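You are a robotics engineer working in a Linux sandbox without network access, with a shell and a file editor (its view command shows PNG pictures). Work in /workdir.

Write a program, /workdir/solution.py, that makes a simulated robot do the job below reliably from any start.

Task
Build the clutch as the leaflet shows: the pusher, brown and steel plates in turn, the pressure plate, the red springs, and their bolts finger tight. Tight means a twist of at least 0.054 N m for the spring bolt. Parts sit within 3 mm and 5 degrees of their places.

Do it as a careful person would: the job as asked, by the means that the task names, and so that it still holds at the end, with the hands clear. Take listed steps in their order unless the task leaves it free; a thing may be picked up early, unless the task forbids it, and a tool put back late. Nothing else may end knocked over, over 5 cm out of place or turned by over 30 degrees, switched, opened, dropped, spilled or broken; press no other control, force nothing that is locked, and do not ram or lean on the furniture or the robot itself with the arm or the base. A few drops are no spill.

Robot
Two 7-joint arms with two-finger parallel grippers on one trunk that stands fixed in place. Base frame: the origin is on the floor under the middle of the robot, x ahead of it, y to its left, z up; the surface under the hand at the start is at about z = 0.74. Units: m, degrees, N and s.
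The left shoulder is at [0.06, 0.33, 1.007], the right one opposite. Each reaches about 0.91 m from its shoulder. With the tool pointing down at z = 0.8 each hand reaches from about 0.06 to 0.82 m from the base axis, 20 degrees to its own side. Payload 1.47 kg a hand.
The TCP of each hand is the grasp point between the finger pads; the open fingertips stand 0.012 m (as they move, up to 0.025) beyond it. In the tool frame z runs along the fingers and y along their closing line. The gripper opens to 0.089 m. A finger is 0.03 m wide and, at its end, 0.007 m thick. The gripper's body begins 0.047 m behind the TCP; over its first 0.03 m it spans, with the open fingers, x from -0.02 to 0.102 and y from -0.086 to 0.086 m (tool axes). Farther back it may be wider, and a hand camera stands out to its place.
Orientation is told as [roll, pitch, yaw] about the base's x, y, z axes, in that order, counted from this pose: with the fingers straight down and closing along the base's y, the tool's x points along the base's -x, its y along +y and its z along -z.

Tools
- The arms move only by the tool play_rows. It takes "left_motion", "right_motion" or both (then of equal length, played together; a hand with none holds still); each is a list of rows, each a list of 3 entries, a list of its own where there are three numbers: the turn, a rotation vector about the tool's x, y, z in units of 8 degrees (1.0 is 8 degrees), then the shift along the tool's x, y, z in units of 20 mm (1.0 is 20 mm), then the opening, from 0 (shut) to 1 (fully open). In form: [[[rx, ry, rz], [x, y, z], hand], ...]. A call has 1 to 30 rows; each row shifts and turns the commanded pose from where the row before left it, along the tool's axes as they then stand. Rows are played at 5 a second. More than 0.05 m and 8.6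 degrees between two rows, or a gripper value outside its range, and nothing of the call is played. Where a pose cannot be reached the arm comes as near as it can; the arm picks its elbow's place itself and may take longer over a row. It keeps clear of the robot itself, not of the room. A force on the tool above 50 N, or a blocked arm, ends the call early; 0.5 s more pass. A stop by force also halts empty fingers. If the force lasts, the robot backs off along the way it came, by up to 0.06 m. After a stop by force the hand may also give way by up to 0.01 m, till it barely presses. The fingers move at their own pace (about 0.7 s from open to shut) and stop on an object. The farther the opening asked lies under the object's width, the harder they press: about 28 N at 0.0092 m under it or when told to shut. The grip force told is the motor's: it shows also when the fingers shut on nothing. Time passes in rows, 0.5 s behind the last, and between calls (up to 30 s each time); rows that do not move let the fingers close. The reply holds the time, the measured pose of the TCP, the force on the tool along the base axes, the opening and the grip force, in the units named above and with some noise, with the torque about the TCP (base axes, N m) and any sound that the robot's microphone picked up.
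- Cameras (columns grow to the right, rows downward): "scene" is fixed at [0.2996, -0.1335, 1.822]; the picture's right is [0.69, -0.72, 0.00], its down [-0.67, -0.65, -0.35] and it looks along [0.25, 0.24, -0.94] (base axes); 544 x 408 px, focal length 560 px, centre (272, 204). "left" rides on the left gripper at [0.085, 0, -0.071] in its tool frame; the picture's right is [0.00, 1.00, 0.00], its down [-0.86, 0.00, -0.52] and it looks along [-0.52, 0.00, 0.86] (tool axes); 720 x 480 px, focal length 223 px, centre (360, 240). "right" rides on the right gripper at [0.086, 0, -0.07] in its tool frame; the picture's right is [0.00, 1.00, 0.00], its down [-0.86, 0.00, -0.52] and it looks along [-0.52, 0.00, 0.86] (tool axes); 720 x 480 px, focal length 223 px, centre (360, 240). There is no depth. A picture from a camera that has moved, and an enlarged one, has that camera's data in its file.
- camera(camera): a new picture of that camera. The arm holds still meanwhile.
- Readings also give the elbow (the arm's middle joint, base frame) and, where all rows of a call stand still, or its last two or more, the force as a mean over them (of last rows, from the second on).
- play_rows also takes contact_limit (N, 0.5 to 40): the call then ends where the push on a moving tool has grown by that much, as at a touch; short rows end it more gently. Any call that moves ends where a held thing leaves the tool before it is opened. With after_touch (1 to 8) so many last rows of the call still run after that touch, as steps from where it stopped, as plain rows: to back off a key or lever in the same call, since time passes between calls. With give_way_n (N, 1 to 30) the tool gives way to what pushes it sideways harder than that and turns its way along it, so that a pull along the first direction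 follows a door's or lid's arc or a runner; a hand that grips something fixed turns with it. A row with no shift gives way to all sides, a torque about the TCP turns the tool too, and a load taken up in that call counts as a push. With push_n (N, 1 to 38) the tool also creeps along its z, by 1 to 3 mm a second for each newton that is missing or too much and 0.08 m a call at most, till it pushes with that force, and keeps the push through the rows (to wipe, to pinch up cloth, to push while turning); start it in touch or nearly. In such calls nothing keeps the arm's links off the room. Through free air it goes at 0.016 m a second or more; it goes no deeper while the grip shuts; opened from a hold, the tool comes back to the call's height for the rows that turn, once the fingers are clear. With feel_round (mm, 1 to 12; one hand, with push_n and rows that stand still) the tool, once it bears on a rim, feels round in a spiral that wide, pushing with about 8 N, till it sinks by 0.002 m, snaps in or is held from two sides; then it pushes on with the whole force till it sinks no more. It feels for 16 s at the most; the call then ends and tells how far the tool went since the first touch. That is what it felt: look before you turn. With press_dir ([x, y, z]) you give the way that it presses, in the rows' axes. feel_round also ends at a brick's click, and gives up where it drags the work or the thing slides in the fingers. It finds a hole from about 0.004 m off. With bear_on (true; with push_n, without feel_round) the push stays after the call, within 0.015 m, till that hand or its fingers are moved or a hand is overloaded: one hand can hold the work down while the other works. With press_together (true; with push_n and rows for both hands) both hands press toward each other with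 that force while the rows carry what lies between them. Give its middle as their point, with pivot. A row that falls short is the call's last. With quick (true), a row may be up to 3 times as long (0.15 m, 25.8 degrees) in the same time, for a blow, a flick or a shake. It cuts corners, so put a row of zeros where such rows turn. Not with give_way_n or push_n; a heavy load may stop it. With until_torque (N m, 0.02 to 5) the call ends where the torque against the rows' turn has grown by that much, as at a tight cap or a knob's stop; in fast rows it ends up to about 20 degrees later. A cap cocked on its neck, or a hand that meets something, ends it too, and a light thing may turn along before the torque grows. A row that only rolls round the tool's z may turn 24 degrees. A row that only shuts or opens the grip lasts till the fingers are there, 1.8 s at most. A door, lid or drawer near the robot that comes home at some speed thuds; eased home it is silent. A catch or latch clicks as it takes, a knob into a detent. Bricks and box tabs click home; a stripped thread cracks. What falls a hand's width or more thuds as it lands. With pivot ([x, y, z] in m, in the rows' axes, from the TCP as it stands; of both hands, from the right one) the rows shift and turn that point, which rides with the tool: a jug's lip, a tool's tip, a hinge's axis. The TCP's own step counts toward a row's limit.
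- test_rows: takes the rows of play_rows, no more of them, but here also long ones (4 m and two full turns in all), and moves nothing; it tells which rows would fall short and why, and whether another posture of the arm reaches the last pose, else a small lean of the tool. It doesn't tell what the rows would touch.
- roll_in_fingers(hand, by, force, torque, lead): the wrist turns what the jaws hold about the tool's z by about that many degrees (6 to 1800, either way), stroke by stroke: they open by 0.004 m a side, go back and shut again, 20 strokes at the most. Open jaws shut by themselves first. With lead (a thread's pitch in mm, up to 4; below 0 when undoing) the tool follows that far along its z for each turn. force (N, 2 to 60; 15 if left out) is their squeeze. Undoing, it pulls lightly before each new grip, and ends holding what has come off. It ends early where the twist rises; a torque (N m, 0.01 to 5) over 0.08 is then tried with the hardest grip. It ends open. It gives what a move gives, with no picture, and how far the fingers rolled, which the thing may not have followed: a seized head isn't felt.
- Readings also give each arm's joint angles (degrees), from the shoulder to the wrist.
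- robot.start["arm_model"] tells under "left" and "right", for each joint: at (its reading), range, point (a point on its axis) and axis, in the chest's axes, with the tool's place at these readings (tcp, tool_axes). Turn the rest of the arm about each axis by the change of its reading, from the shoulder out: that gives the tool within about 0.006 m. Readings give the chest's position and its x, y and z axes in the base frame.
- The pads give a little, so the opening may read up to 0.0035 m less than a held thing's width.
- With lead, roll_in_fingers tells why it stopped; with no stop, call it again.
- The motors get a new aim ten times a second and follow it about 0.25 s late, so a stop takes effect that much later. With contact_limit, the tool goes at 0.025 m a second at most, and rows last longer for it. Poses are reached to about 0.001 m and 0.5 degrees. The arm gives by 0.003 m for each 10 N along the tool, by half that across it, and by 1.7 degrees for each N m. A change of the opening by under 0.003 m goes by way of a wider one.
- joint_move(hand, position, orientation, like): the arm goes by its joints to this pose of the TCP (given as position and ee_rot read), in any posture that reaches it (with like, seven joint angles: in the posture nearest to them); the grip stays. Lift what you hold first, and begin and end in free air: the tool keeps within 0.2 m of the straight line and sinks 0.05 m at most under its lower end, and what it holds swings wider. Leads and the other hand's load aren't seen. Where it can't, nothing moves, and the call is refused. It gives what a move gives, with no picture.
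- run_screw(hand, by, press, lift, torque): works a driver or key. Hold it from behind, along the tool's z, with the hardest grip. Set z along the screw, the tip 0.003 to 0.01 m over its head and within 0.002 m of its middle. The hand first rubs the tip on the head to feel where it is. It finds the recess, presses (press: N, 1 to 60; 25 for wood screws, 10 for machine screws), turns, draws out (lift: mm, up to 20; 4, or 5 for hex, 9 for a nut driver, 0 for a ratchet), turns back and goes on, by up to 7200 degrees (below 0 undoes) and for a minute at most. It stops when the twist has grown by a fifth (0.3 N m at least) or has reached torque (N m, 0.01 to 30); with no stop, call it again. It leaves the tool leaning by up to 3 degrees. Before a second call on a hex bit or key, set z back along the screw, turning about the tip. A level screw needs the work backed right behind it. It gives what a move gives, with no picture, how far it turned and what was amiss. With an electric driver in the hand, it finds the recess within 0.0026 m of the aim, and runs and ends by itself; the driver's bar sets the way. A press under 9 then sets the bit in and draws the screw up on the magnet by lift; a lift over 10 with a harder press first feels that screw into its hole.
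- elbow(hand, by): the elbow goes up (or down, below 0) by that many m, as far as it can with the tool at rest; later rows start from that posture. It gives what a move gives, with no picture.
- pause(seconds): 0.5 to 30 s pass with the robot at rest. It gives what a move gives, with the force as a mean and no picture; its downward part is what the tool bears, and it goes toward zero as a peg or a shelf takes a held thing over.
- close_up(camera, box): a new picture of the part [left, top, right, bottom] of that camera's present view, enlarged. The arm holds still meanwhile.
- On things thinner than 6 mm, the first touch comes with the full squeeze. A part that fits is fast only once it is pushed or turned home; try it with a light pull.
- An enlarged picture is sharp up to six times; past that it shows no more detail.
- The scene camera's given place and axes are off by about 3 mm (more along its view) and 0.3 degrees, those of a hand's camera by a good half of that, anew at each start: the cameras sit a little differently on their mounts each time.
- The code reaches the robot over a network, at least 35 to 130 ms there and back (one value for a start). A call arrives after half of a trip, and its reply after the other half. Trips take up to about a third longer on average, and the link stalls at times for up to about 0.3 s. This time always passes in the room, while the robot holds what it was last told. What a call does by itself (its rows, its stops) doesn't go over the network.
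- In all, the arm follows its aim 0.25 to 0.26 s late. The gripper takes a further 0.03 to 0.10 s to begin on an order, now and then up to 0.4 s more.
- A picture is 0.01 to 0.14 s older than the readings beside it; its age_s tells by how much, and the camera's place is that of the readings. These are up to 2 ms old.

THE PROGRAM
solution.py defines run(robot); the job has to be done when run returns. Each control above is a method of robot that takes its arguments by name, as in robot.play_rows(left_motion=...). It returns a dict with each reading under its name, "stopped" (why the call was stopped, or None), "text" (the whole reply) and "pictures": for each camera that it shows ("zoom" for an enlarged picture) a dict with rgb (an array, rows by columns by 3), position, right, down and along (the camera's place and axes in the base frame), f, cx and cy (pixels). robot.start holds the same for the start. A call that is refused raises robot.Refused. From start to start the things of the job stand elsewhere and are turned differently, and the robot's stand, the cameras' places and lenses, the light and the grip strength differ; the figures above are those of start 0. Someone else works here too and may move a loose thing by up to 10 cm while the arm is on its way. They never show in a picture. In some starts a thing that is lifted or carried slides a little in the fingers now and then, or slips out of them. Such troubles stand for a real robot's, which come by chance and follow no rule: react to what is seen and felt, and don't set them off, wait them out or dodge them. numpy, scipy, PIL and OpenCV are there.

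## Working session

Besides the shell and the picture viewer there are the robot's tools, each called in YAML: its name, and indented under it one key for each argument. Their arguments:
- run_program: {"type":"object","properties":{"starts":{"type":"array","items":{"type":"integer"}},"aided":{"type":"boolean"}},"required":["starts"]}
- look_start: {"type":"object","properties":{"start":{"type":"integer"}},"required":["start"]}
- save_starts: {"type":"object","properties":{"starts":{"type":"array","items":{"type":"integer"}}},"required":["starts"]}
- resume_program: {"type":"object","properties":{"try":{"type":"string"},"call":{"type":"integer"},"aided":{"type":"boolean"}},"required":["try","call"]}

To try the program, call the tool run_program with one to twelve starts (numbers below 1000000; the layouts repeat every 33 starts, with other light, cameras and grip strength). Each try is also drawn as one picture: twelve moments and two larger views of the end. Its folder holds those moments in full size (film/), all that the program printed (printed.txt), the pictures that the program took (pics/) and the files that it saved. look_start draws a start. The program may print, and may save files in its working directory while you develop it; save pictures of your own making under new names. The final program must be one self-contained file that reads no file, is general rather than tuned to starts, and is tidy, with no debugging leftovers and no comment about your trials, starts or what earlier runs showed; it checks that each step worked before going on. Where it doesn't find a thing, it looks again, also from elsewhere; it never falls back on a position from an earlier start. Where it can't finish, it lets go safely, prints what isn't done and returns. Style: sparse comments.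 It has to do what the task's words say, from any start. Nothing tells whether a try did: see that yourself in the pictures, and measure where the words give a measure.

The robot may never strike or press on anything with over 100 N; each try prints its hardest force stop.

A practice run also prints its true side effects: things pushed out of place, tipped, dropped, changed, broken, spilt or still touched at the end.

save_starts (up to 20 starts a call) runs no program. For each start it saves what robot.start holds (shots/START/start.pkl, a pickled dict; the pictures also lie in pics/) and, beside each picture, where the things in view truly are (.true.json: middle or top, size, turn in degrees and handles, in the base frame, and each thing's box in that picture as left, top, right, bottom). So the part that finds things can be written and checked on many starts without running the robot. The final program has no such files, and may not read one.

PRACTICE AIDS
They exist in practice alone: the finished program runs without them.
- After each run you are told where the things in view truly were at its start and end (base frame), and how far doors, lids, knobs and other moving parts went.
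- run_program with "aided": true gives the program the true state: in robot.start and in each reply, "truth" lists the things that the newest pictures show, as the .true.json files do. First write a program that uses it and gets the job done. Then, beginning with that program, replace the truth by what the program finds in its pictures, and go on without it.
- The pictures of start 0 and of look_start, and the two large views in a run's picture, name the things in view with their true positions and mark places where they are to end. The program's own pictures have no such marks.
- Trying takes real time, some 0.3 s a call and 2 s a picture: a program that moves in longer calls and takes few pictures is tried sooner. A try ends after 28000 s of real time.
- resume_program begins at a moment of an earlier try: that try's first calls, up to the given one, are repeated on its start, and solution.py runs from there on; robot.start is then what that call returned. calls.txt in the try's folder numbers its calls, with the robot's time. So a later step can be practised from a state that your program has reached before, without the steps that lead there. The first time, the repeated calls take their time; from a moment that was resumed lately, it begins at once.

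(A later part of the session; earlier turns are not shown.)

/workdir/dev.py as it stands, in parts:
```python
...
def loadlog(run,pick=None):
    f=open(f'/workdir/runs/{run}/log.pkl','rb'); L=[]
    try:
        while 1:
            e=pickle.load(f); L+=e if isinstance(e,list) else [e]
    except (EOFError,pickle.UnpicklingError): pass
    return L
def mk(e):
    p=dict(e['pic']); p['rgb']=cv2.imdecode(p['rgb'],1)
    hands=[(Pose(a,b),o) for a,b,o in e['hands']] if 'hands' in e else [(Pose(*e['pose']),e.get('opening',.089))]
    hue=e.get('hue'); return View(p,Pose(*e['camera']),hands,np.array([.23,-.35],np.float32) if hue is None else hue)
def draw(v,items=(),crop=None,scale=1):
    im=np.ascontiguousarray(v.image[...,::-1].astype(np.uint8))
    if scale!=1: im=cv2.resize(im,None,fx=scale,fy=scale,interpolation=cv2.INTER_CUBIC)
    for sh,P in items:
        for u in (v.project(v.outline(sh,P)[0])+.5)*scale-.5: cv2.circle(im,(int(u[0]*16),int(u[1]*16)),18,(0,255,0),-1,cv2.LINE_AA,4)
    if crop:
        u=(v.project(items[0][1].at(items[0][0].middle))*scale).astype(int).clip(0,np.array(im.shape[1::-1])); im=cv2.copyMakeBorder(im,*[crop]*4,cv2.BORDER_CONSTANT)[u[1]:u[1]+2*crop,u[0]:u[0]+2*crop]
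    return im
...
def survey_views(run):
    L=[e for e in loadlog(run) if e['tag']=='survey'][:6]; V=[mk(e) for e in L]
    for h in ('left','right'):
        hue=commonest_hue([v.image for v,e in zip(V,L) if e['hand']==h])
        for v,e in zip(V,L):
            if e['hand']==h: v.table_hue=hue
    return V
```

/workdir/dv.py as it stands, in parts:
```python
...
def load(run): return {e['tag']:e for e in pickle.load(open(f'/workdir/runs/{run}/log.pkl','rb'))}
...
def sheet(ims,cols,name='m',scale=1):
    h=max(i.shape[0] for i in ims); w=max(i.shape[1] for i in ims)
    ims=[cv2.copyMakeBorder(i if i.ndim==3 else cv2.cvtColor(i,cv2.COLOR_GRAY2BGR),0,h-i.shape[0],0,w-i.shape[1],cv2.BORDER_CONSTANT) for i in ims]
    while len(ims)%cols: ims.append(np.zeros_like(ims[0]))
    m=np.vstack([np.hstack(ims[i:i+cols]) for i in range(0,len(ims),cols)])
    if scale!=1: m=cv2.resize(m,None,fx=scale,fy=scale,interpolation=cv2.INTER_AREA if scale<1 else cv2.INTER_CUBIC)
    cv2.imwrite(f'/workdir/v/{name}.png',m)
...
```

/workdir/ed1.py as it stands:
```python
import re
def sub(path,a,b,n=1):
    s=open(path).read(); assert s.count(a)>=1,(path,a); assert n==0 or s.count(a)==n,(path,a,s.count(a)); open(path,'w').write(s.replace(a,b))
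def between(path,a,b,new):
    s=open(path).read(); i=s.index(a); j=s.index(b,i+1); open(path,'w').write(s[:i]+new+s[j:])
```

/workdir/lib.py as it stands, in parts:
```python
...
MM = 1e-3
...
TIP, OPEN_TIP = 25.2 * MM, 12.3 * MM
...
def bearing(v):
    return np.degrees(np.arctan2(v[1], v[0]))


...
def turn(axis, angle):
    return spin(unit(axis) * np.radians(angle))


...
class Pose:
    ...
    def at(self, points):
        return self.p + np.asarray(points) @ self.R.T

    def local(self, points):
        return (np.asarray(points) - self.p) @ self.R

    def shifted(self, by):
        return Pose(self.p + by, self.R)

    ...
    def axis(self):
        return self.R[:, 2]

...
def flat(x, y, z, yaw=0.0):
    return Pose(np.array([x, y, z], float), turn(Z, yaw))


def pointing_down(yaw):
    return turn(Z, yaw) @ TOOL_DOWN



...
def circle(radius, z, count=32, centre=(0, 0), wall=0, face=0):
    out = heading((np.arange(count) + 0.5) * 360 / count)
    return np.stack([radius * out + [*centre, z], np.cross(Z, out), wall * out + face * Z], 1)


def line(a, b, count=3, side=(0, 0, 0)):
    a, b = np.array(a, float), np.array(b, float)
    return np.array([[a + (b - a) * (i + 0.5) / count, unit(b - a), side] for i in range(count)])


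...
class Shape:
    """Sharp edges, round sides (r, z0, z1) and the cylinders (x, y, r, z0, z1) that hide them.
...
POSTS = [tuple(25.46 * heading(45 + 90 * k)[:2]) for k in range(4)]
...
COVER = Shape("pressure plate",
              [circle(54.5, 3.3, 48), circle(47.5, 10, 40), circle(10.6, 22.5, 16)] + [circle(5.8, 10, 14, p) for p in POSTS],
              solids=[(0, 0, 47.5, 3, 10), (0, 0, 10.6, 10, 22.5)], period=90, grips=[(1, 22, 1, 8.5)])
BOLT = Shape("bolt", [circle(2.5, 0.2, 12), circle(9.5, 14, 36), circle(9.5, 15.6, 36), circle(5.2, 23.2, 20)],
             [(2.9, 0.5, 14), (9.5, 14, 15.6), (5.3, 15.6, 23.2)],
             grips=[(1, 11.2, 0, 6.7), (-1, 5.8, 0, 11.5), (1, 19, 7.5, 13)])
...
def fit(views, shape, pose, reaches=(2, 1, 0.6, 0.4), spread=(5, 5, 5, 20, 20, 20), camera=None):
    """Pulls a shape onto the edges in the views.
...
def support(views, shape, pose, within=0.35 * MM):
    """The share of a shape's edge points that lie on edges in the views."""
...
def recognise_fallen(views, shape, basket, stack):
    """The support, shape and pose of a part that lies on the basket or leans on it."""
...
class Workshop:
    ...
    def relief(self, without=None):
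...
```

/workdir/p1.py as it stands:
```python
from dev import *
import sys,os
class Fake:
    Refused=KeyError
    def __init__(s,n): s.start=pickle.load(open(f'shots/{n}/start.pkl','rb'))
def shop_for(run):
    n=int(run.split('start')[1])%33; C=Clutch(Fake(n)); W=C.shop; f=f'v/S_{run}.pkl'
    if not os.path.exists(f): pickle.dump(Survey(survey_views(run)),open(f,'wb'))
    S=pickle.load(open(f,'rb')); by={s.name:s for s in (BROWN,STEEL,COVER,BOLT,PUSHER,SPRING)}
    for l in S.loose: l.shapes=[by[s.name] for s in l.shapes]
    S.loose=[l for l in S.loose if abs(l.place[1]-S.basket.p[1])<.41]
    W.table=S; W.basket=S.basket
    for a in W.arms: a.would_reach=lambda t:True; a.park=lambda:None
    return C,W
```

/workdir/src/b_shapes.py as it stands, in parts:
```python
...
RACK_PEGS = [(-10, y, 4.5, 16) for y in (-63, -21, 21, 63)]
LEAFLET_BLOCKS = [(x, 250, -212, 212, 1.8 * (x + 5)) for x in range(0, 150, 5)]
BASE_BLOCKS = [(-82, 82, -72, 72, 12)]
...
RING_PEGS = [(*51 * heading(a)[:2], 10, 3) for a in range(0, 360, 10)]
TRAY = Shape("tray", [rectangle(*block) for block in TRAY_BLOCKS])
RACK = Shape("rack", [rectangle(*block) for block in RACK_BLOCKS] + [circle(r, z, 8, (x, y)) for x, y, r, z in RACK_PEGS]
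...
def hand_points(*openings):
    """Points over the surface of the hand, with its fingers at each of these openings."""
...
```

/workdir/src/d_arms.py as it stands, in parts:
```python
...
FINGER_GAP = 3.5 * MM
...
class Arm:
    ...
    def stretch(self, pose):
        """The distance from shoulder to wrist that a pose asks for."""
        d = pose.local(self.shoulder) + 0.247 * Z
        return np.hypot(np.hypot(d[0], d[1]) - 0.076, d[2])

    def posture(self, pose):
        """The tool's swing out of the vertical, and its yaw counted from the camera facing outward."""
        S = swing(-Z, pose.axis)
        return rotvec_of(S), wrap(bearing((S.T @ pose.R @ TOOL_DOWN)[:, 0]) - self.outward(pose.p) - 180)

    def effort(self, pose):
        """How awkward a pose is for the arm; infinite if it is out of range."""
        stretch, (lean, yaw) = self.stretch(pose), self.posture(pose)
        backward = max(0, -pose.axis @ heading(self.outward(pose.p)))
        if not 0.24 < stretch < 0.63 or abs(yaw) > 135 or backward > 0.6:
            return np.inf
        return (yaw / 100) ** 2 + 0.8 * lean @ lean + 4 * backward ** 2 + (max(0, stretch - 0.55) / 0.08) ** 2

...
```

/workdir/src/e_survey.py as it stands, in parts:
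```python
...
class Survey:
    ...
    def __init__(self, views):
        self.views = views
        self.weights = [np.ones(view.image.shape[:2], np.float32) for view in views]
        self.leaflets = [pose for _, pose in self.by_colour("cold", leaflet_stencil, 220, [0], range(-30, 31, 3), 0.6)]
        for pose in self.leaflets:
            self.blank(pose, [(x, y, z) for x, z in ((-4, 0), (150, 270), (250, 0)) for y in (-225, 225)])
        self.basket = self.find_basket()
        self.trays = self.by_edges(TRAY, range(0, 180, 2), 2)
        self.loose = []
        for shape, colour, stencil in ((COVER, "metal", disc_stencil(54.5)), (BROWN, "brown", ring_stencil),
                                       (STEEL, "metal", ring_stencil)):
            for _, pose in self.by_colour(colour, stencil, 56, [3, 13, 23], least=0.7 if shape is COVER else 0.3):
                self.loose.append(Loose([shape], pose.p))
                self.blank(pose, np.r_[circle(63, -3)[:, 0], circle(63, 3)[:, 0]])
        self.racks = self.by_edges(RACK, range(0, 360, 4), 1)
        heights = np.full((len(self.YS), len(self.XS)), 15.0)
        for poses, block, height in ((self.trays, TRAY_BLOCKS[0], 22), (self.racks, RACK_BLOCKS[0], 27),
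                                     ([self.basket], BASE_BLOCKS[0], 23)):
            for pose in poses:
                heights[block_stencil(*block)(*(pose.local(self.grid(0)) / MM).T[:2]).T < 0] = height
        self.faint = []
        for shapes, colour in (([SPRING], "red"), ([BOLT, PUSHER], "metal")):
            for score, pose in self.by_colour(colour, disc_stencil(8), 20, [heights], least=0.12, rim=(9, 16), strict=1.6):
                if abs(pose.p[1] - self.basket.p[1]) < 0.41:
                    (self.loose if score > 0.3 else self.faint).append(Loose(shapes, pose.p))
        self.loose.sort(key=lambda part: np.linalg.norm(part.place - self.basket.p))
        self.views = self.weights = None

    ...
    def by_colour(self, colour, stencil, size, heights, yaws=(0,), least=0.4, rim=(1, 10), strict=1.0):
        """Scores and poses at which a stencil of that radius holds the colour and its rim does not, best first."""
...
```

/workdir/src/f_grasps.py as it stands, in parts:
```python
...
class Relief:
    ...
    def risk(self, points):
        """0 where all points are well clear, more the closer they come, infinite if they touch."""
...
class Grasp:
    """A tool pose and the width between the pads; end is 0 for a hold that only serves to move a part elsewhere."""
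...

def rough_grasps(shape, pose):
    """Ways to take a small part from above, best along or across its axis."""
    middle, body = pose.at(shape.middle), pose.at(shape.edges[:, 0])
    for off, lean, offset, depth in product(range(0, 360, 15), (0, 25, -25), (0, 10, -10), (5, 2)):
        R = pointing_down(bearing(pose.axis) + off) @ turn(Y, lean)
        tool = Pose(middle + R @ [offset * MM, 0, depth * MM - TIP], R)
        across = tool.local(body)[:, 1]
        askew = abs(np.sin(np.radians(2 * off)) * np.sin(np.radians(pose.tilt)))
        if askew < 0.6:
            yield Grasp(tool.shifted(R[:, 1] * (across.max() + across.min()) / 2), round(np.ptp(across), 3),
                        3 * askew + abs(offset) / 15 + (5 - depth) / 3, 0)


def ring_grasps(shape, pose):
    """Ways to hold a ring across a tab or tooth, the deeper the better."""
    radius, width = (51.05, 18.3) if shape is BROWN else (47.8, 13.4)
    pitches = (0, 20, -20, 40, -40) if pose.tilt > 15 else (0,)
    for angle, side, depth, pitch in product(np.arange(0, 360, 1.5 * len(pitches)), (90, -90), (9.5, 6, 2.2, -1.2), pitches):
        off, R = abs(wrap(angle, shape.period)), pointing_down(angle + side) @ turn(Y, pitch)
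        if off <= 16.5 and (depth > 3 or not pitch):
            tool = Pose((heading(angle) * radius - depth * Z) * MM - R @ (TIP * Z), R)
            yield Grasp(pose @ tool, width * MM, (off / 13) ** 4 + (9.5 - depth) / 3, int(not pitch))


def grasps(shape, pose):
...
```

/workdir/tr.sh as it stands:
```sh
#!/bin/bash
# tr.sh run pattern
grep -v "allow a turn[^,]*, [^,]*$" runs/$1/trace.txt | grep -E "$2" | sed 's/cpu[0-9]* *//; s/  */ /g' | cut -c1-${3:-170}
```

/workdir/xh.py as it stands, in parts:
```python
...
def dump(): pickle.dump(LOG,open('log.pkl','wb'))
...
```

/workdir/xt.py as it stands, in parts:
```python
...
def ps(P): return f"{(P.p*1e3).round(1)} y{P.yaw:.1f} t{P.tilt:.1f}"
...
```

```bash
cd /workdir && cat > a6.py <<'E'
from p1 import *
ims=[]
for run,ns in (('238',(205,206,207)),('262',(206,207,208)),('258',(198,199,200))):
    L=loadlog('030_start'+run); V=[mk(L[n]) for n in ns]; P=Pose(*pickle.load(open(f'v/P{run}.pkl','rb')))
    C,W=shop_for('030_start'+run)
    print(run,ps(P),'axis',P.axis.round(2),'leaflet',[ps(l) for l in W.table.leaflets], (W.table.leaflets[0].local(P.p)*1e3).round(1), [ (a.name,(np.linalg.norm((P.p-a.shoulder)[:2])).round(3)) for a in W.arms], W.table.racks and ps(W.table.racks[0]))
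    ims+=[cv2.resize(draw(v,[(BOLT,P)]),(480,320)) for v in V]
sheet(ims,3)
E
python3 a6.py
```

```text
238 [787.6  31.5 757.8] yaw -153.2 tilt 127.1 axis [-0.79 -0.11 -0.6 ] leaflet ['[782. 110. 740.] yaw 0.0 tilt 0.0'] [  5.6 -78.5  17.8] [('left', np.float64(0.786)), ('right', np.float64(0.812))] [683.2 110.8 740. ] yaw 0.3 tilt 0.0
262 [788.4  24.5 759.2] yaw 174.3 tilt 127.9 axis [-0.78  0.08 -0.61] leaflet ['[784.  62. 740.] yaw 0.0 tilt 0.0'] [  4.4 -37.5  19.2] [('left', np.float64(0.79)), ('right', np.float64(0.81))] [683.9  71.2 740. ] yaw -5.9 tilt 0.0
258 [784.6  60.1 754.9] yaw -148.3 tilt 117.7 axis [-0.87 -0.16 -0.46] leaflet ['[782.  60. 740.] yaw 0.0 tilt 0.0'] [ 2.6  0.1 14.9] [('left', np.float64(0.773)), ('right', np.float64(0.823))] [674.1  58.8 740. ] yaw -0.4 tilt 0.0
```

View /workdir/v/m.png

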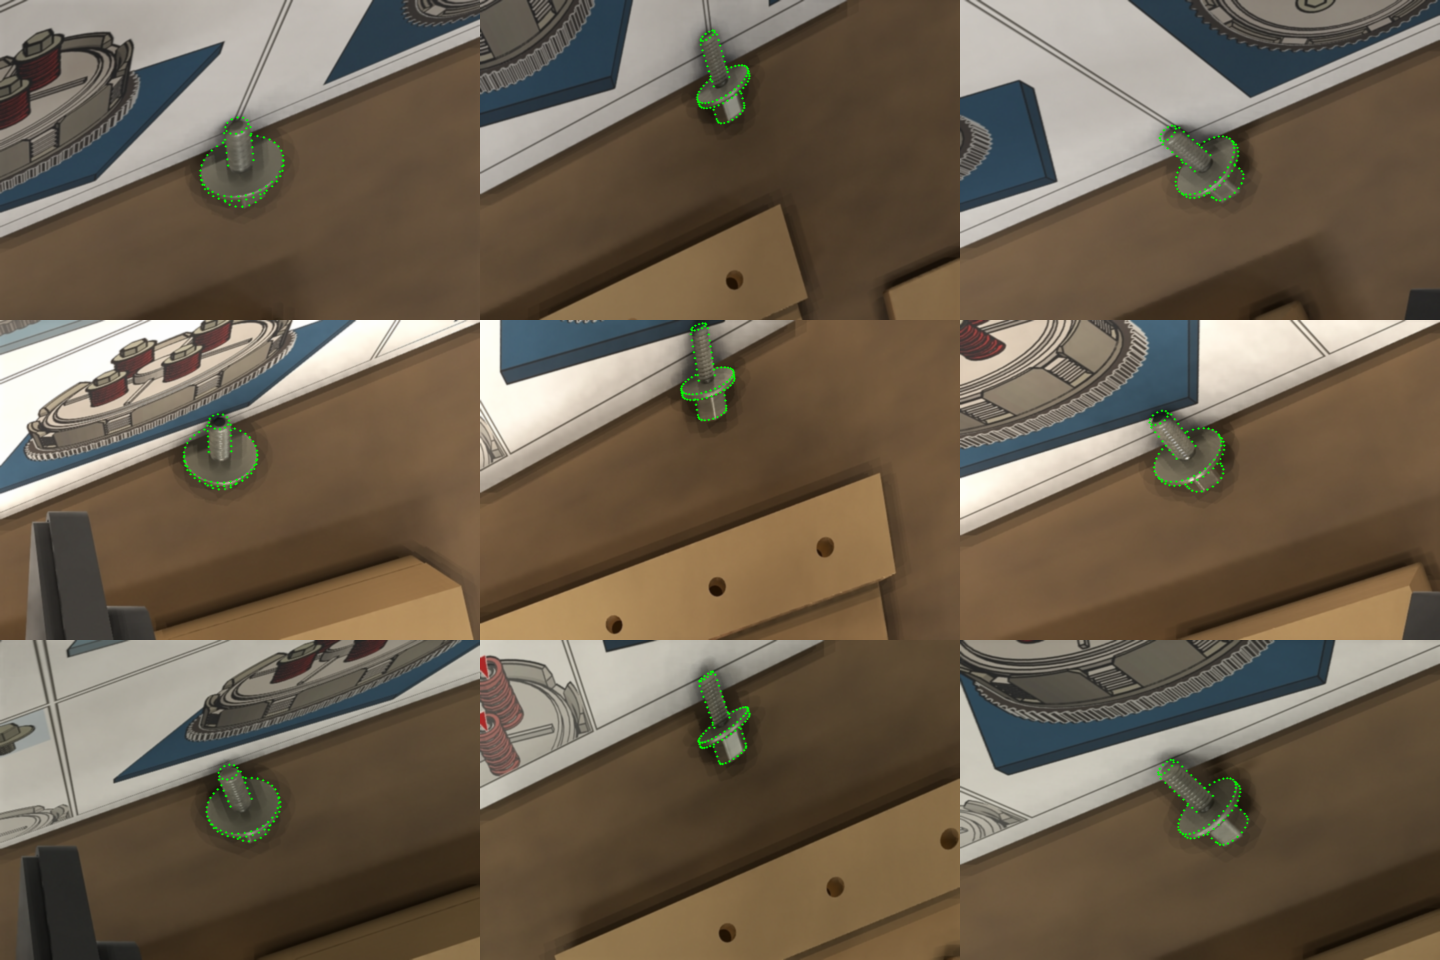

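```bash
cd /workdir && cat > a7.py <<'E'
from p1 import *
import json
E=Shape('l',[line((0,-200,1),(0,200,1),200)])
for run,ns in (('238',(205,206,207)),('262',(206,207,208)),('258',(198,199,200))):
    L=loadlog('030_start'+run); V=[mk(L[n]) for n in ns]
    C,W=shop_for('030_start'+run); lf=W.table.leaflets[0]; SV=survey_views('030_start'+run)
    a=fit(SV,E,lf,(4,3,2,1.3),(5,.01,.01,.01,.01,3))
    b=fit(V,E,a,(2,1.2,.7),(3,.01,3,.01,.01,1))
    print(run,ps(lf),'| survey',ps(a),round(support(SV,E,a,1*MM),2),'| close',ps(b),round(support(V,E,b),2))
    for dz in (0,1,2,3):
      print('   ',dz,[round(support(V,E,a.shifted(a.R@[dx*MM,0,0]+(dz-1)*MM*Z),.4*MM),1) for dx in np.arange(-4,6,.5)])
print([ (t['name']) for t in json.load(open('shots/7/pics/000_scene.true.json'))] if os.path.exists('shots/7/pics/000_scene.true.json') else os.listdir('shots/7'))
E
python3 a7.py
```

```text
238 [782. 110. 740.] yaw 0.0 tilt 0.0 | survey [784.5 110.  740. ] yaw 0.4 tilt 0.0 0.48 | close [786.1 110.  734.4] yaw 0.0 tilt 0.0 0.72
    0 [0.2, 0.3, 0.4, 0.4, 0.2, 0.2, 0.3, 0.4, 0.3, 0.3, 0.4, 0.3, 0.2, 0.2, 0.2, 0.1, 0.1, 0.2, 0.2, 0.3]
    1 [0.2, 0.3, 0.5, 0.3, 0.2, 0.1, 0.4, 0.4, 0.2, 0.3, 0.4, 0.3, 0.2, 0.2, 0.2, 0.1, 0.2, 0.2, 0.3, 0.3]
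    2 [0.2, 0.3, 0.5, 0.3, 0.1, 0.2, 0.4, 0.4, 0.2, 0.3, 0.4, 0.3, 0.2, 0.2, 0.2, 0.1, 0.2, 0.3, 0.4, 0.3]
    3 [0.3, 0.3, 0.5, 0.4, 0.2, 0.2, 0.3, 0.3, 0.3, 0.3, 0.4, 0.3, 0.2, 0.2, 0.2, 0.1, 0.3, 0.4, 0.3, 0.1]
262 [784.  62. 740.] yaw 0.0 tilt 0.0 | survey [784.8  62.  740. ] yaw -0.1 tilt 0.0 0.58 | close [783.6  62.  741.6] yaw 0.0 tilt 0.0 0.68
    0 [0.5, 0.4, 0.3, 0.5, 0.7, 0.4, 0.2, 0.3, 0.4, 0.2, 0.2, 0.2, 0.5, 0.4, 0.2, 0.2, 0.2, 0.2, 0.3, 0.4]
    1 [0.3, 0.5, 0.3, 0.4, 0.8, 0.4, 0.3, 0.4, 0.2, 0.2, 0.2, 0.3, 0.5, 0.4, 0.2, 0.2, 0.2, 0.3, 0.3, 0.4]
    2 [0.3, 0.6, 0.3, 0.4, 0.6, 0.4, 0.5, 0.2, 0.2, 0.2, 0.2, 0.4, 0.4, 0.4, 0.2, 0.2, 0.3, 0.3, 0.4, 0.4]
    3 [0.4, 0.4, 0.4, 0.3, 0.5, 0.6, 0.5, 0.2, 0.2, 0.2, 0.3, 0.4, 0.5, 0.3, 0.2, 0.2, 0.2, 0.5, 0.5, 0.2]
258 [782.  60. 740.] yaw 0.0 tilt 0.0 | survey [783.1  60.  740. ] yaw 0.0 tilt 0.0 0.91 | close [782.4  60.  744.5] yaw 0.0 tilt 0.0 0.89
    0 [0.4, 0.1, 0.3, 0.4, 0.5, 0.2, 0.5, 0.7, 0.3, 0.2, 0.2, 0.4, 0.2, 0.2, 0.5, 0.5, 0.2, 0.2, 0.2, 0.2]
    1 [0.3, 0.4, 0.1, 0.2, 0.6, 0.1, 0.6, 0.7, 0.4, 0.1, 0.5, 0.2, 0.2, 0.2, 0.5, 0.4, 0.2, 0.2, 0.2, 0.2]
    2 [0.4, 0.4, 0.1, 0.2, 0.4, 0.5, 0.5, 0.5, 0.3, 0.5, 0.3, 0.2, 0.2, 0.2, 0.5, 0.4, 0.2, 0.2, 0.2, 0.2]
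    3 [0.4, 0.1, 0.2, 0.2, 0.4, 0.4, 0.5, 0.4, 0.5, 0.6, 0.2, 0.2, 0.2, 0.2, 0.5, 0.4, 0.2, 0.2, 0.2, 0.3]Traceback (most recent call last):
  File "/workdir/a7.py", line 12, in <module>
    print([ (t['name']) for t in json.load(open('shots/7/pics/000_scene.true.json'))] if os.path.exists('shots/7/pics/000_scene.true.json') else os.listdir('shots/7'))
             ~^^^^^^^^
TypeError: string indices must be integers, not 'str'
```

```bash
cd /workdir && python3 - <<'E'
import json,glob
for n in (7,27,31,0,12):
    d=json.load(open(f'shots/{n}/pics/000_scene.true.json'))
    k=[x for x in d if isinstance(d[x],list)]
    print(n,list(d)[:6],[t.get('name') for t in d[k[0]]] if k and isinstance(d[k[0]][0],dict) else '')
E
grep -h "leaflet" -ri runs/030_start238/*.txt | head -3 | cut -c1-300; ls runs/030_start238
```

```text
7 ['time_s', 'things'] ['clutch basket', 'friction plate', 'friction plate', 'friction plate', 'friction plate', 'steel plate', 'steel plate', 'steel plate', 'pressure plate', 'clutch pusher', 'clutch spring', 'clutch spring', 'clutch spring', 'clutch spring', 'spring bolt', 'spring bolt']
27 ['time_s', 'things'] ['clutch basket', 'friction plate', 'friction plate', 'friction plate', 'friction plate', 'steel plate', 'steel plate', 'steel plate', 'pressure plate', 'clutch pusher', 'clutch spring', 'clutch spring', 'clutch spring', 'clutch spring', 'spring bolt', 'spring bolt']
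31 ['time_s', 'things'] ['clutch basket', 'friction plate', 'friction plate', 'friction plate', 'friction plate', 'steel plate', 'steel plate', 'steel plate', 'pressure plate', 'clutch pusher', 'clutch spring', 'clutch spring', 'clutch spring', 'clutch spring', 'spring bolt', 'spring bolt']
0 ['time_s', 'things'] ['clutch basket', 'friction plate', 'friction plate', 'friction plate', 'friction plate', 'steel plate', 'steel plate', 'steel plate', 'pressure plate', 'clutch pusher', 'clutch spring', 'clutch spring', 'clutch spring', 'clutch spring', 'spring bolt', 'spring bolt']
12 ['time_s', 'things'] ['clutch basket', 'friction plate', 'friction plate', 'friction plate', 'friction plate', 'steel plate', 'steel plate', 'steel plate', 'pressure plate', 'clutch pusher', 'clutch spring', 'clutch spring', 'clutch spring', 'clutch spring', 'spring bolt', 'spring bolt']
calls.txt
film
film.png
log.pkl
pics
printed.txt
solution.py
trace.txt
```

```bash
cd /workdir && cp -r src src_v2 && cat > e.py <<'E'
from ed1 import *
sub('src/b_shapes.py','LEAFLET_BLOCKS = [(x, 250, -212, 212, 1.8 * (x + 5)) for x in range(0, 150, 5)]','LEAFLET_BLOCKS = [(x, 250, -212, 212, 1.8 * (x + 1)) for x in range(0, 150)]')
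sub('src/b_shapes.py','TRAY = Shape("tray"','LEAFLET = Shape("leaflet", [line((1, -200, 1), (1, 200, 1), 200)])\nTRAY = Shape("tray"')
sub('src/e_survey.py','''        self.leaflets = [pose for _, pose in self.by_colour("cold", leaflet_stencil, 220, [0], range(-30, 31, 3), 0.6)]
''','''        self.leaflets = [fit(views, LEAFLET, pose, (4, 3, 2, 1.3), (5, 0.01, 0.01, 0.01, 0.01, 3))
                         for _, pose in self.by_colour("cold", leaflet_stencil, 220, [0], range(-30, 31, 3), 0.6)]
''')
between('src/f_grasps.py','def rough_grasps','def ring_grasps','''def rough_grasps(shape, pose):
    """Ways to take a small part from above where it is widest, best along or across its axis."""
    for off, lean in product(range(0, 360, 15), (0, 12, -12, 20, -20, 30, -30, 45, -45)):
        R = pointing_down(bearing(pose.axis) + off) @ turn(Y, lean)
        body = pose.at(shape.edges[:, 0]) @ R
        a, b = (body[across > across.max() - 0.4 * MM].mean(0) for across in (body[:, 1], -body[:, 1]))
        askew = abs(np.sin(np.radians(2 * off)) * np.sin(np.radians(pose.tilt)))
        for offset, depth in product((0, 5, -5, 8.5, -8.5, 11.5, -11.5), (5, 3, 1.5, 0)) if askew < 0.6 else ():
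            tool = Pose(R @ [(a[0] + b[0]) / 2 + offset * MM, (a[1] + b[1]) / 2, max(a[2], b[2]) + depth * MM - TIP], R)
            cost = 3 * askew + np.linalg.norm((a - b)[::2]) / (4 * MM) + (offset / 10) ** 2 + (5 - depth) ** 2 / 6
            yield Grasp(tool, round(a[1] - b[1], 3), cost, 0)


''')
sub('src/d_arms.py','abs(yaw) > 135 or','abs(yaw) > 165 or')
E
python3 e.py && ./build.sh xt.py && rm -f v/S_030* && cat > a3.py <<'E'
from p1 import *
for run in ('238','262','258'):
    P=Pose(*pickle.load(open(f'v/P{run}.pkl','rb'))); C,W=shop_for('030_start'+run); W.table.loose=[]
    print(run,ps(P),'leaflet',[ps(l) for l in W.table.leaflets])
    rel=W.relief(); opts=[]; t0=time.time()
    for g in grasps(BOLT,P):
        e,a=min(((a.effort(g.tool),a) for a in W.arms),key=lambda o:o[0])
        if e<np.inf:
            r=rel.risk(g.tool.at(hand_points(g.width+2*FINGER_GAP,g.width)))
            if r<np.inf: opts.append((e+r+g.cost,e,r,a,g))
    print(len(opts),round(time.time()-t0,1))
    for c,e,r,a,g in sorted(opts,key=lambda o:o[0])[:5]:
        print(f'  {c:.1f} e{e:.1f} r{r} {a.name} end{g.end} w{g.width*1e3:.0f}',ps(g.tool),'post',round(a.posture(g.tool)[1]),'str',round(a.stretch(g.tool),3),'flange',(g.tool.local(P.at(14.8*MM*Z))*1e3-[0,0,25.2]).round(1))
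E
python3 a3.py
```

```text
238 [787.6  31.5 757.8] yaw -153.2 tilt 127.1 leaflet ['[783.5 110.  740. ] yaw 0.4 tilt 0.0']
14 5.2
  9.2 e0.6 r4.0 left end0 w19 [761.9  27.7 770.1] yaw 8.3 tilt 135.0 post 32 str 0.567 flange [-5.   0.  -0.2]
  9.2 e0.5 r2.2 left end0 w18 [761.9  31.4 770.1] yaw -6.7 tilt 135.0 post 16 str 0.551 flange [-5.  -0.  -0.3]
  9.6 e0.6 r4.0 left end0 w19 [764.4  28.1 772.6] yaw 8.3 tilt 135.0 post 31 str 0.568 flange [-8.5  0.  -0.2]
  10.5 e0.7 r7.0 left end0 w19 [765.4  28.2 771.5] yaw 8.3 tilt 135.0 post 31 str 0.569 flange [-8.5  0.  -1.7]
  11.4 e0.5 r4.0 left end0 w18 [764.4  31.1 772.5] yaw -6.7 tilt 135.0 post 16 str 0.553 flange [-8.5 -0.  -0.3]
262 [788.4  24.5 759.2] yaw 174.3 tilt 127.9 leaflet ['[783.8  62.  740. ] yaw -0.1 tilt 0.0']
12 6.9
  7.8 e0.7 r2.2 left end0 w19 [760.2  27.3 770.9] yaw -5.7 tilt 160.0 post 18 str 0.612 flange [ 8.5 -0.  -0. ]
  8.9 e0.5 r4.0 left end0 w19 [762.6  27.1 771.5] yaw -5.7 tilt 135.0 post 18 str 0.554 flange [-5. -0. -0.]
  9.4 e0.5 r4.0 left end0 w19 [765.   26.9 774. ] yaw -5.7 tilt 135.0 post 18 str 0.556 flange [-8.5 -0.  -0. ]
  9.8 e0.5 r7.0 left end0 w19 [763.6  27.  770.4] yaw -5.7 tilt 135.0 post 18 str 0.555 flange [-5.  -0.  -1.5]
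  10.4 e3.3 r2.2 left end0 w19 [760.2  27.3 770.9] yaw 174.3 tilt 160.0 post -162 str 0.612 flange [-8.5  0.  -0. ]
258 [784.6  60.1 754.9] yaw -148.3 tilt 117.7 leaflet ['[782.1  60.  740. ] yaw 0.0 tilt 0.0']
16 6.2
  7.7 e0.6 r2.2 left end0 w19 [760.1  55.6 771.8] yaw 10.4 tilt 135.0 post 32 str 0.555 flange [-8.5  0.  -0. ]
  8.8 e0.5 r1.2 left end0 w19 [760.5  58.6 771.2] yaw -4.6 tilt 135.0 post 17 str 0.54 flange [-8.5  0.  -0.9]
  9.5 e0.5 r4.0 left end0 w19 [761.6  58.6 770.2] yaw -4.6 tilt 135.0 post 17 str 0.541 flange [-8.5  0.  -2.4]
  10.1 e0.6 r4.0 left end0 w19 [762.2  56.  773.9] yaw 10.4 tilt 135.0 post 32 str 0.556 flange [-11.5   0.   -0. ]
  10.4 e0.6 r7.0 left end0 w19 [761.1  55.8 770.7] yaw 10.4 tilt 135.0 post 32 str 0.556 flange [-8.5  0.  -1.5]
```

```bash
cd /workdir && ./tr.sh 030_start232 'pressure|fallen' 200 | head -24; ./tr.sh 026_start121 'pressure|fallen' 200 | head -16; cat > a8.py <<'E'
from p1 import *
L=loadlog('030_start232')
idx=[i for i,e in enumerate(L) if e['tag']=='look_on_basket']; print(idx)
print([t for t in L[132]['truth'] if 'pressure' in t['name']])
V=[mk(L[n]) for n in (132,133,134)]
sheet([cv2.resize(draw(v),(720,480)) for v in V+[mk(L[idx[-2]])]],2)
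E
python3 a8.py
```

```text
 712.5 c442 ===== pressure plate 1 rss167
 712.5 c442 > insert_plate pressure plate 0
 712.5 c442 > examine ['pressure plate']@[ 664. -272. 763.]
 726.1 c450 recognise_plate (v105, v106, v107) pressure plate [ 0.664 -0.272 0.763] [0. 0. 1.] -> (0.654, pressure plate, [ 664.5 -272.8 760. ] y9.2 t0.1) 
 726.1 c450 examine ['pressure plate']@[ 665. -273. 773.] -> True 
 726.1 c451 plan_grasp ['pressure plate']@[ 665. -273. 773.] -> (right, G(end1 [ 664.6 -272.8 799.2] y-35.8 t179.9 c0.0)) 
 726.1 c451 > pick_up ['pressure plate']@[ 665. -273. 773.] right G(end1 [ 664.6 -272.8 799.2] y-35.8 t179.9 c0.0)
 733.6 c453 sup pick_up (v108) pressure plate [ 664.3 -272.7 759.8] y9.4 t0.5 0.78
 740.6 c461 take right pressure plate [ 664.5 -272.8 760. ] y9.2 t0.1 0.022 1 -> None w22.0
 742.5 c463 pick_up ['pressure plate']@[ 665. -273. 773.] right G(end1 [ 664.6 -272.8 799.2] y-35.8 t179.9 c0.0) -> None 
 745.3 c465 ! insert_plate the pressure plate left the right hand
 776.2 c483 > plate_is_seated left pressure plate
 796.7 c485 sup plate_is_seated (v116) pressure plate [516.8 53.3 798.1] y97.2 t0.4 0.36
 796.7 c485 plate_is_seated left pressure plate -> False 
 796.7 c485 > insert_plate pressure plate 1
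 796.7 c485 > look_on_basket pressure plate
 804.4 c491 recognise_fallen (v117, v118, v119) pressure plate [516.7 53.5 740. ] y97.8 t0.0 60 -> (0.2388, pressure plate, [526.8 122.4 759.7] y14.9 t70.9) 
 804.4 c491 look_on_basket pressure plate -> None 
 804.4 c491 > examine ['pressure plate']@[ 664. -272. 763.]
 847.5 c499 recognise_plate (v120, v121, v122) pressure plate [ 0.664 -0.272 0.763] [0. 0. 1.] -> (0.7085, pressure plate, [ 665.4 -272.6 759.9] y9.4 t0.2) 
 847.5 c499 examine ['pressure plate']@[ 665. -273. 773.] -> True 
 847.5 c500 plan_grasp ['pressure plate']@[ 665. -273. 773.] -> (right, G(end1 [ 665.3 -272.5 799.1] y-35.6 t179.8 c0.0)) 
 847.5 c500 > pick_up ['pressure plate']@[ 665. -273. 773.] right G(end1 [ 665.3 -272.5 799.1] y-35.6 t179.8 c0.0)
 855.8 c502 sup pick_up (v123) pressure plate [ 664.9 -272.5 759.8] y9.3 t0.4 0.75
 632.3 c443 ===== plate 8 (pressure plate)
 632.3 c443 > insert_plate pressure plate
 632.3 c443 > examine ['pressure plate']@[ 652. -224. 763.]
 645.2 c451 recognise_plate (v90, v91, v92) pressure plate [ 0.652 -0.224 0.763] -> (pressure plate, [ 649.6 -227.8 759.4] y8.1 t0.2, 0.6296) 
 645.2 c451 examine ['pressure plate']@[ 650. -228. 772.] -> True 
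 645.2 c452 plan_grasp ['pressure plate']@[ 650. -228. 772.] -> (right, G(end1 [ 649.7 -227.7 799.6] y53.1 t179.8 c0.0)) 
 645.2 c452 > pick_up ['pressure plate']@[ 650. -228. 772.] right G(end1 [ 649.7 -227.7 799.6] y53.1 t179.8 c0.0)
 651.8 c454 sup pick_up (v93) pressure plate [ 649.7 -227.5 759.5] y8.0 t1.2 0.62
 657.8 c461 take right pressure plate [ 649.6 -227.8 759.4] y8.1 t0.2 0.022 1 -> None w21.8
 660.5 c464 pick_up ['pressure plate']@[ 650. -228. 772.] right G(end1 [ 649.7 -227.7 799.6] y53.1 t179.8 c0.0) -> None 
 664.6 c465 ! view_basket the pressure plate left the right hand
 664.6 c465 ! insert_plate the pressure plate left the right hand
 693.9 c482 > plate_is_seated left pressure plate
 708.6 c484 sup plate_is_seated (v100) pressure plate [483.3 104.6 798.5] y93.8 t0.9 0.37
 708.6 c484 plate_is_seated left pressure plate -> False 
 708.6 c484 > insert_plate pressure plate
[117, 118, 119, 132, 133, 134, 142, 143, 144, 152, 153, 154, 162, 163, 164, 172, 173, 174, 182, 183, 184]
[{'name': 'pressure plate', 'centre': [0.528, -0.022, 0.792], 'size': [0.109, 0.109, 0.023], 'yaw': 0.0, 'tilt': 59, 'foot_top_z': [0.736, 0.849]}]
```

View /workdir/v/m.png

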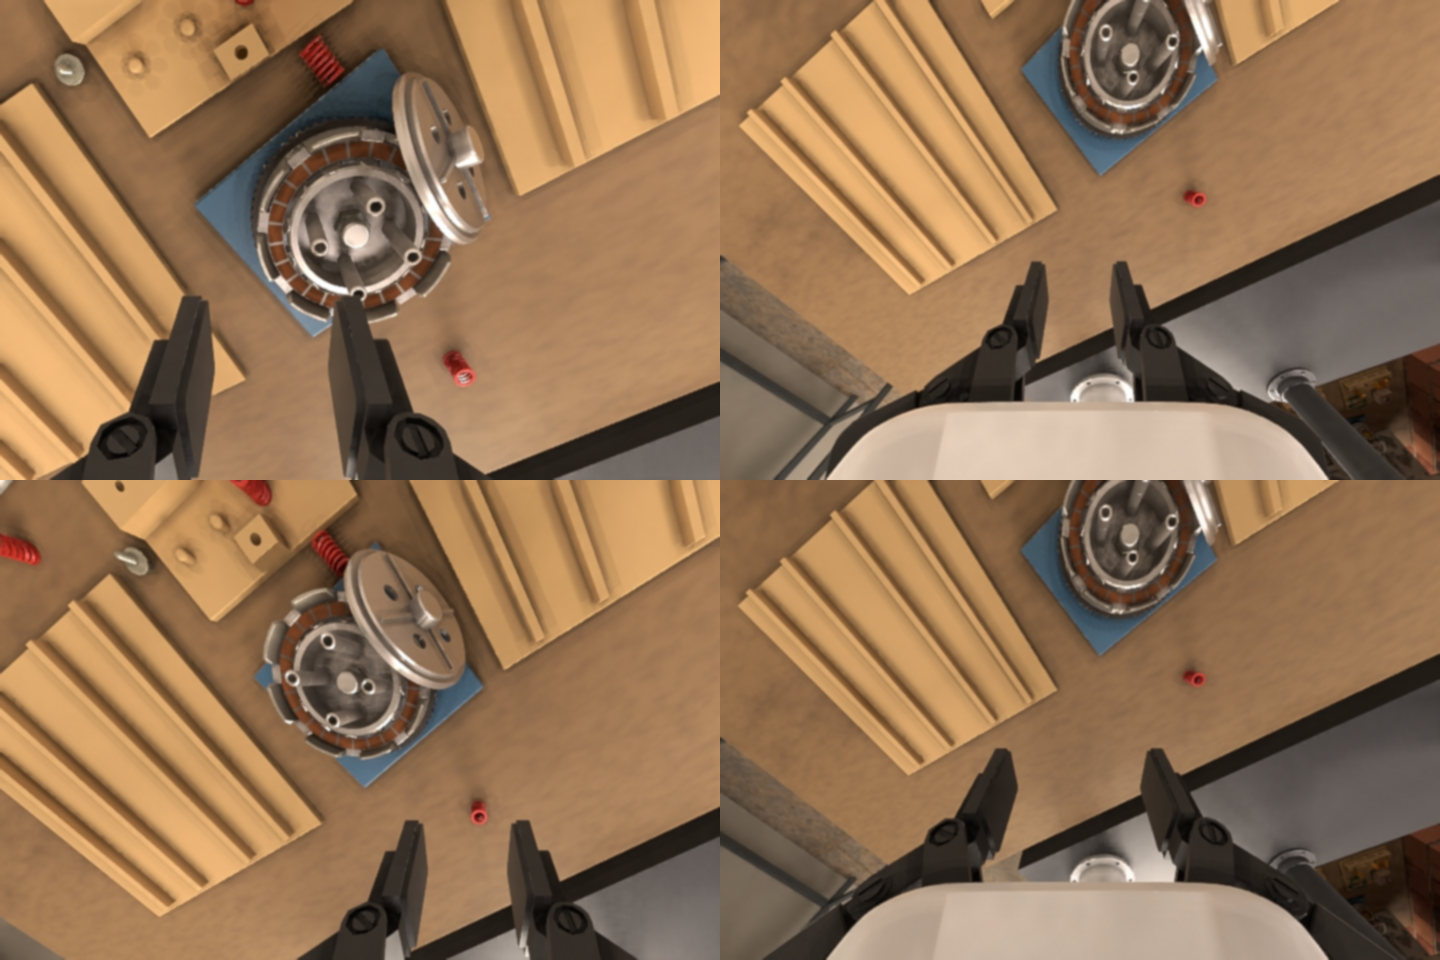

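```bash
cd /workdir && cat > a8.py <<'E'
from p1 import *
import lib
L=loadlog('030_start232'); C,W=shop_for('030_start232')
B=flat(.5167,.0535,.74,97.8)
V=[mk(L[n]) for n in (132,133,134)]
t0=time.time(); s,sh,P=recognise_fallen(V,COVER,B,60); print(s,ps(P),time.time()-t0, [round(support([v],COVER,P),2) for v in V])
pickle.dump((P.p,P.R),open('v/Pcover.pkl','wb'))
ims=[]
for v in (V[0],V[2]):
    ims+= [draw(v,[(Shape('x',[circle(.1,0,2)]),P.shifted(P.axis*.01))],330,3),draw(v,[(COVER,P)],330,3)]
sheet(ims,2)
E
python3 a8.py
```

```text
0.3537604039832839 [526.9 -12.2 787.2] yaw 78.7 tilt 55.3 93.37898921966553 [0.28, 0.32, 0.44]
```

View /workdir/v/m.png

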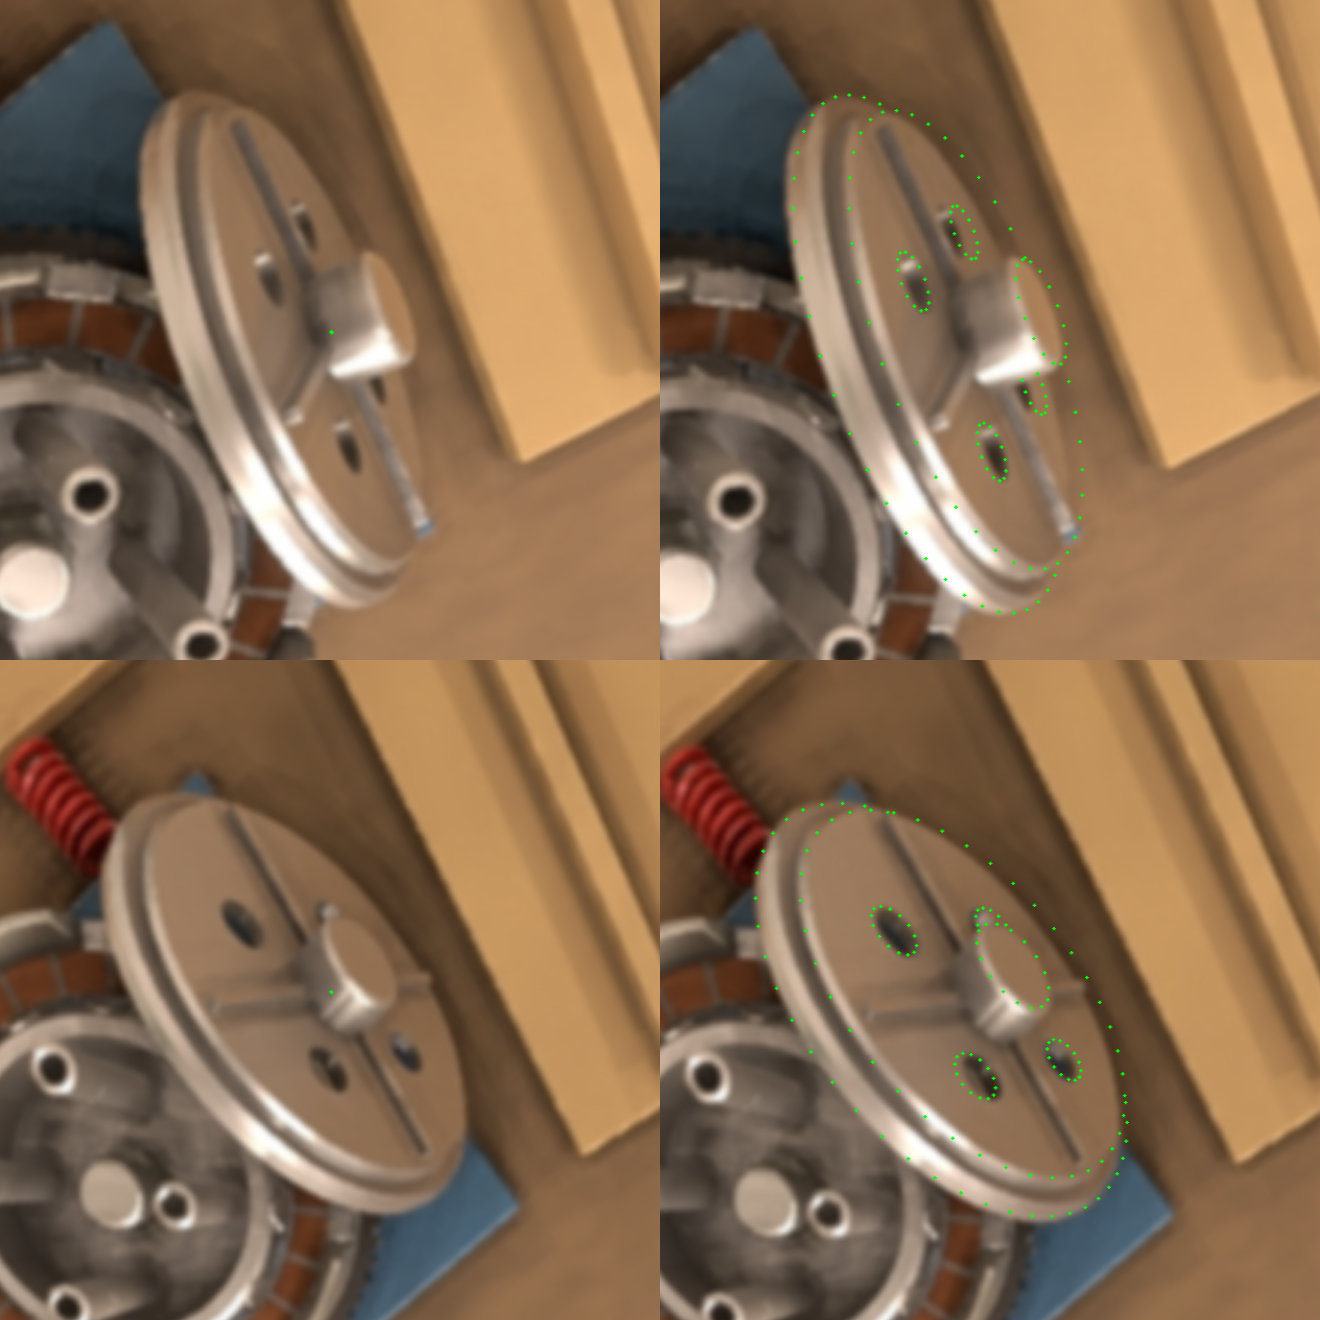

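```bash
cd /workdir && ./tr.sh 030_start235 'pressure' 170 | head -14; ./tr.sh 030_start245 'sup plate_is_seated.*pressure' ; ./tr.sh 030_start252 'sup plate_is_seated.*pressure'; cat > a9.py <<'E'
from p1 import *
L=loadlog('030_start232')
V=[mk(L[n]) for n in (132,133,134)]; T=[mk(L[n]) for n in (105,106,107)]
P0=Pose(*pickle.load(open('v/Pcover.pkl','rb'))); T0=flat(.6645,-.2728,.76,9.2)
def model(rim=6,R=54.5,r=47.5,top=10,knob=22.5,kr=10.6,hole=5.8,step=1):
    return Shape("pressure plate",[circle(R, rim, 48),circle(R,0,48,wall=1), circle(r, top, 40)]+[circle(r,rim,40,wall=1)]*step+[circle(kr, knob, 16)] + [circle(hole, top, 14, p) for p in POSTS],
              [(kr,top,knob)],solids=[(0, 0, r, rim, top),(0,0,R,0,rim)], period=90)
def ev(m):
    out=[]
    for views,P in ((V,P0),(T,T0)):
        P=fit(views,m,P,(2.5,1.5,1,.5),(3,3,5,4,4,3)); out.append(f"{support(views,m,P):.2f} {ps(P)}")
    return ' | '.join(out)
print('old',ev(COVER))
for k,vals in (('rim',(4,5,6,7)),('step',(0,)),('R',(54,55)),('r',(47,48,48.5)),('top',(9,11)),('knob',(22,23)),('kr',(11,))):
    for v in vals: print(k,v,ev(model(**{k:v})))
E
python3 a9.py
```

```text
 611.8 c395 ===== pressure plate 1 rss167
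 611.8 c395 > insert_plate pressure plate 0
 611.8 c395 > examine ['pressure plate']@[ 588. -266. 763.]
 625.0 c403 recognise_plate (v95, v96, v97) pressure plate [ 0.588 -0.266 0.763] [0. 0. 1.] -> (0.6952, pressure plate, [ 588.4 -265. 760. ] y12.6 t0.4) 
 625.0 c403 examine ['pressure plate']@[ 588. -265. 773.] -> True 
 625.0 c404 plan_grasp ['pressure plate']@[ 588. -265. 773.] -> (right, G(end1 [ 588.2 -264.8 799.2] y-32.4 t179.6 c0.0)) 
 625.0 c404 > pick_up ['pressure plate']@[ 588. -265. 773.] right G(end1 [ 588.2 -264.8 799.2] y-32.4 t179.6 c0.0)
 632.8 c406 sup pick_up (v98) pressure plate [ 588. -264.7 760. ] y12.6 t0.3 0.78
 641.2 c416 take right pressure plate [ 588.4 -265. 760. ] y12.6 t0.4 0.022 1 -> None w21.9
 643.3 c418 pick_up ['pressure plate']@[ 588. -265. 773.] right G(end1 [ 588.2 -264.8 799.2] y-32.4 t179.6 c0.0) -> None 
 660.4 c433 insert_plate pressure plate 0 -> right 
 660.4 c433 > plate_is_seated right pressure plate
 662.8 c435 sup plate_is_seated (v102) pressure plate [527.9 59.8 800.2] y90.0 t0.7 0.55
 662.8 c435 plate_is_seated right pressure plate -> True 
 754.6 c469 sup plate_is_seated (v111) pressure plate [528. 60.9 800.1] y90.4 t0.4 0.57
 725.6 c461 sup plate_is_seated (v101) pressure plate [520.9 -68.1 799.8] y-0.5 t0.3 0.59
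old 0.35 [527.  -12.1 787.2] yaw 79.4 tilt 55.4 | 0.65 [ 664.6 -272.8  759.9] yaw 9.2 tilt 0.1
rim 4 0.62 [527.3 -11.6 785.6] yaw 82.9 tilt 59.2 | 0.57 [ 664.5 -272.8  759.8] yaw 9.2 tilt 0.2
rim 5 0.32 [526.8 -11.9 787.1] yaw 75.9 tilt 56.2 | 0.53 [ 664.6 -272.8  759.9] yaw 9.2 tilt 0.3
rim 6 0.36 [527.2 -11.4 785.7] yaw 79.5 tilt 58.2 | 0.50 [ 664.6 -272.8  759.9] yaw 9.2 tilt 0.4
rim 7 0.31 [526.7 -11.8 786. ] yaw 75.0 tilt 57.1 | 0.50 [ 664.6 -272.8  760. ] yaw 9.2 tilt 0.3
step 0 0.35 [527.  -11.7 785.9] yaw 77.3 tilt 57.5 | 0.52 [ 664.6 -272.8  759.9] yaw 9.2 tilt 0.3
R 54 0.35 [527.3 -11.3 786.3] yaw 80.2 tilt 57.8 | 0.51 [ 664.6 -272.8  759.9] yaw 9.2 tilt 0.2
R 55 0.34 [526.8 -11.8 785.1] yaw 77.4 tilt 57.9 | 0.49 [ 664.6 -272.8  760. ] yaw 9.2 tilt 0.3
r 47 0.33 [527.  -11.7 785.8] yaw 77.4 tilt 57.5 | 0.45 [ 664.6 -272.8  760.2] yaw 9.2 tilt 0.7
r 48 0.35 [527.  -11.6 785.9] yaw 77.6 tilt 57.7 | 0.44 [ 664.4 -272.7  759.1] yaw 9.0 tilt 1.1
r 48.5 0.38 [527.3 -11.2 785.4] yaw 81.5 tilt 58.9 | 0.43 [ 664.2 -272.7  758.7] yaw 9.1 tilt 0.2
top 9 0.45 [527.5 -12.2 785.9] yaw 83.5 tilt 59.2 | 0.50 [ 664.6 -272.8  760.9] yaw 9.2 tilt 0.5
top 11 0.31 [526.7 -11.5 786.1] yaw 79.3 tilt 56.1 | 0.50 [ 664.6 -272.8  758.9] yaw 9.2 tilt 0.3
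knob 22 0.32 [526.8 -11.9 786.6] yaw 76.5 tilt 57.1 | 0.49 [ 664.6 -272.8  759.9] yaw 9.2 tilt 0.4
knob 23 0.48 [527.4 -11.4 785.8] yaw 82.4 tilt 59.0 | 0.49 [ 664.6 -272.8  759.8] yaw 9.2 tilt 0.5
kr 11 0.54 [527.3 -11.6 785.6] yaw 82.7 tilt 59.2 | 0.49 [ 664.6 -272.8  759.8] yaw 9.2 tilt 0.7
```

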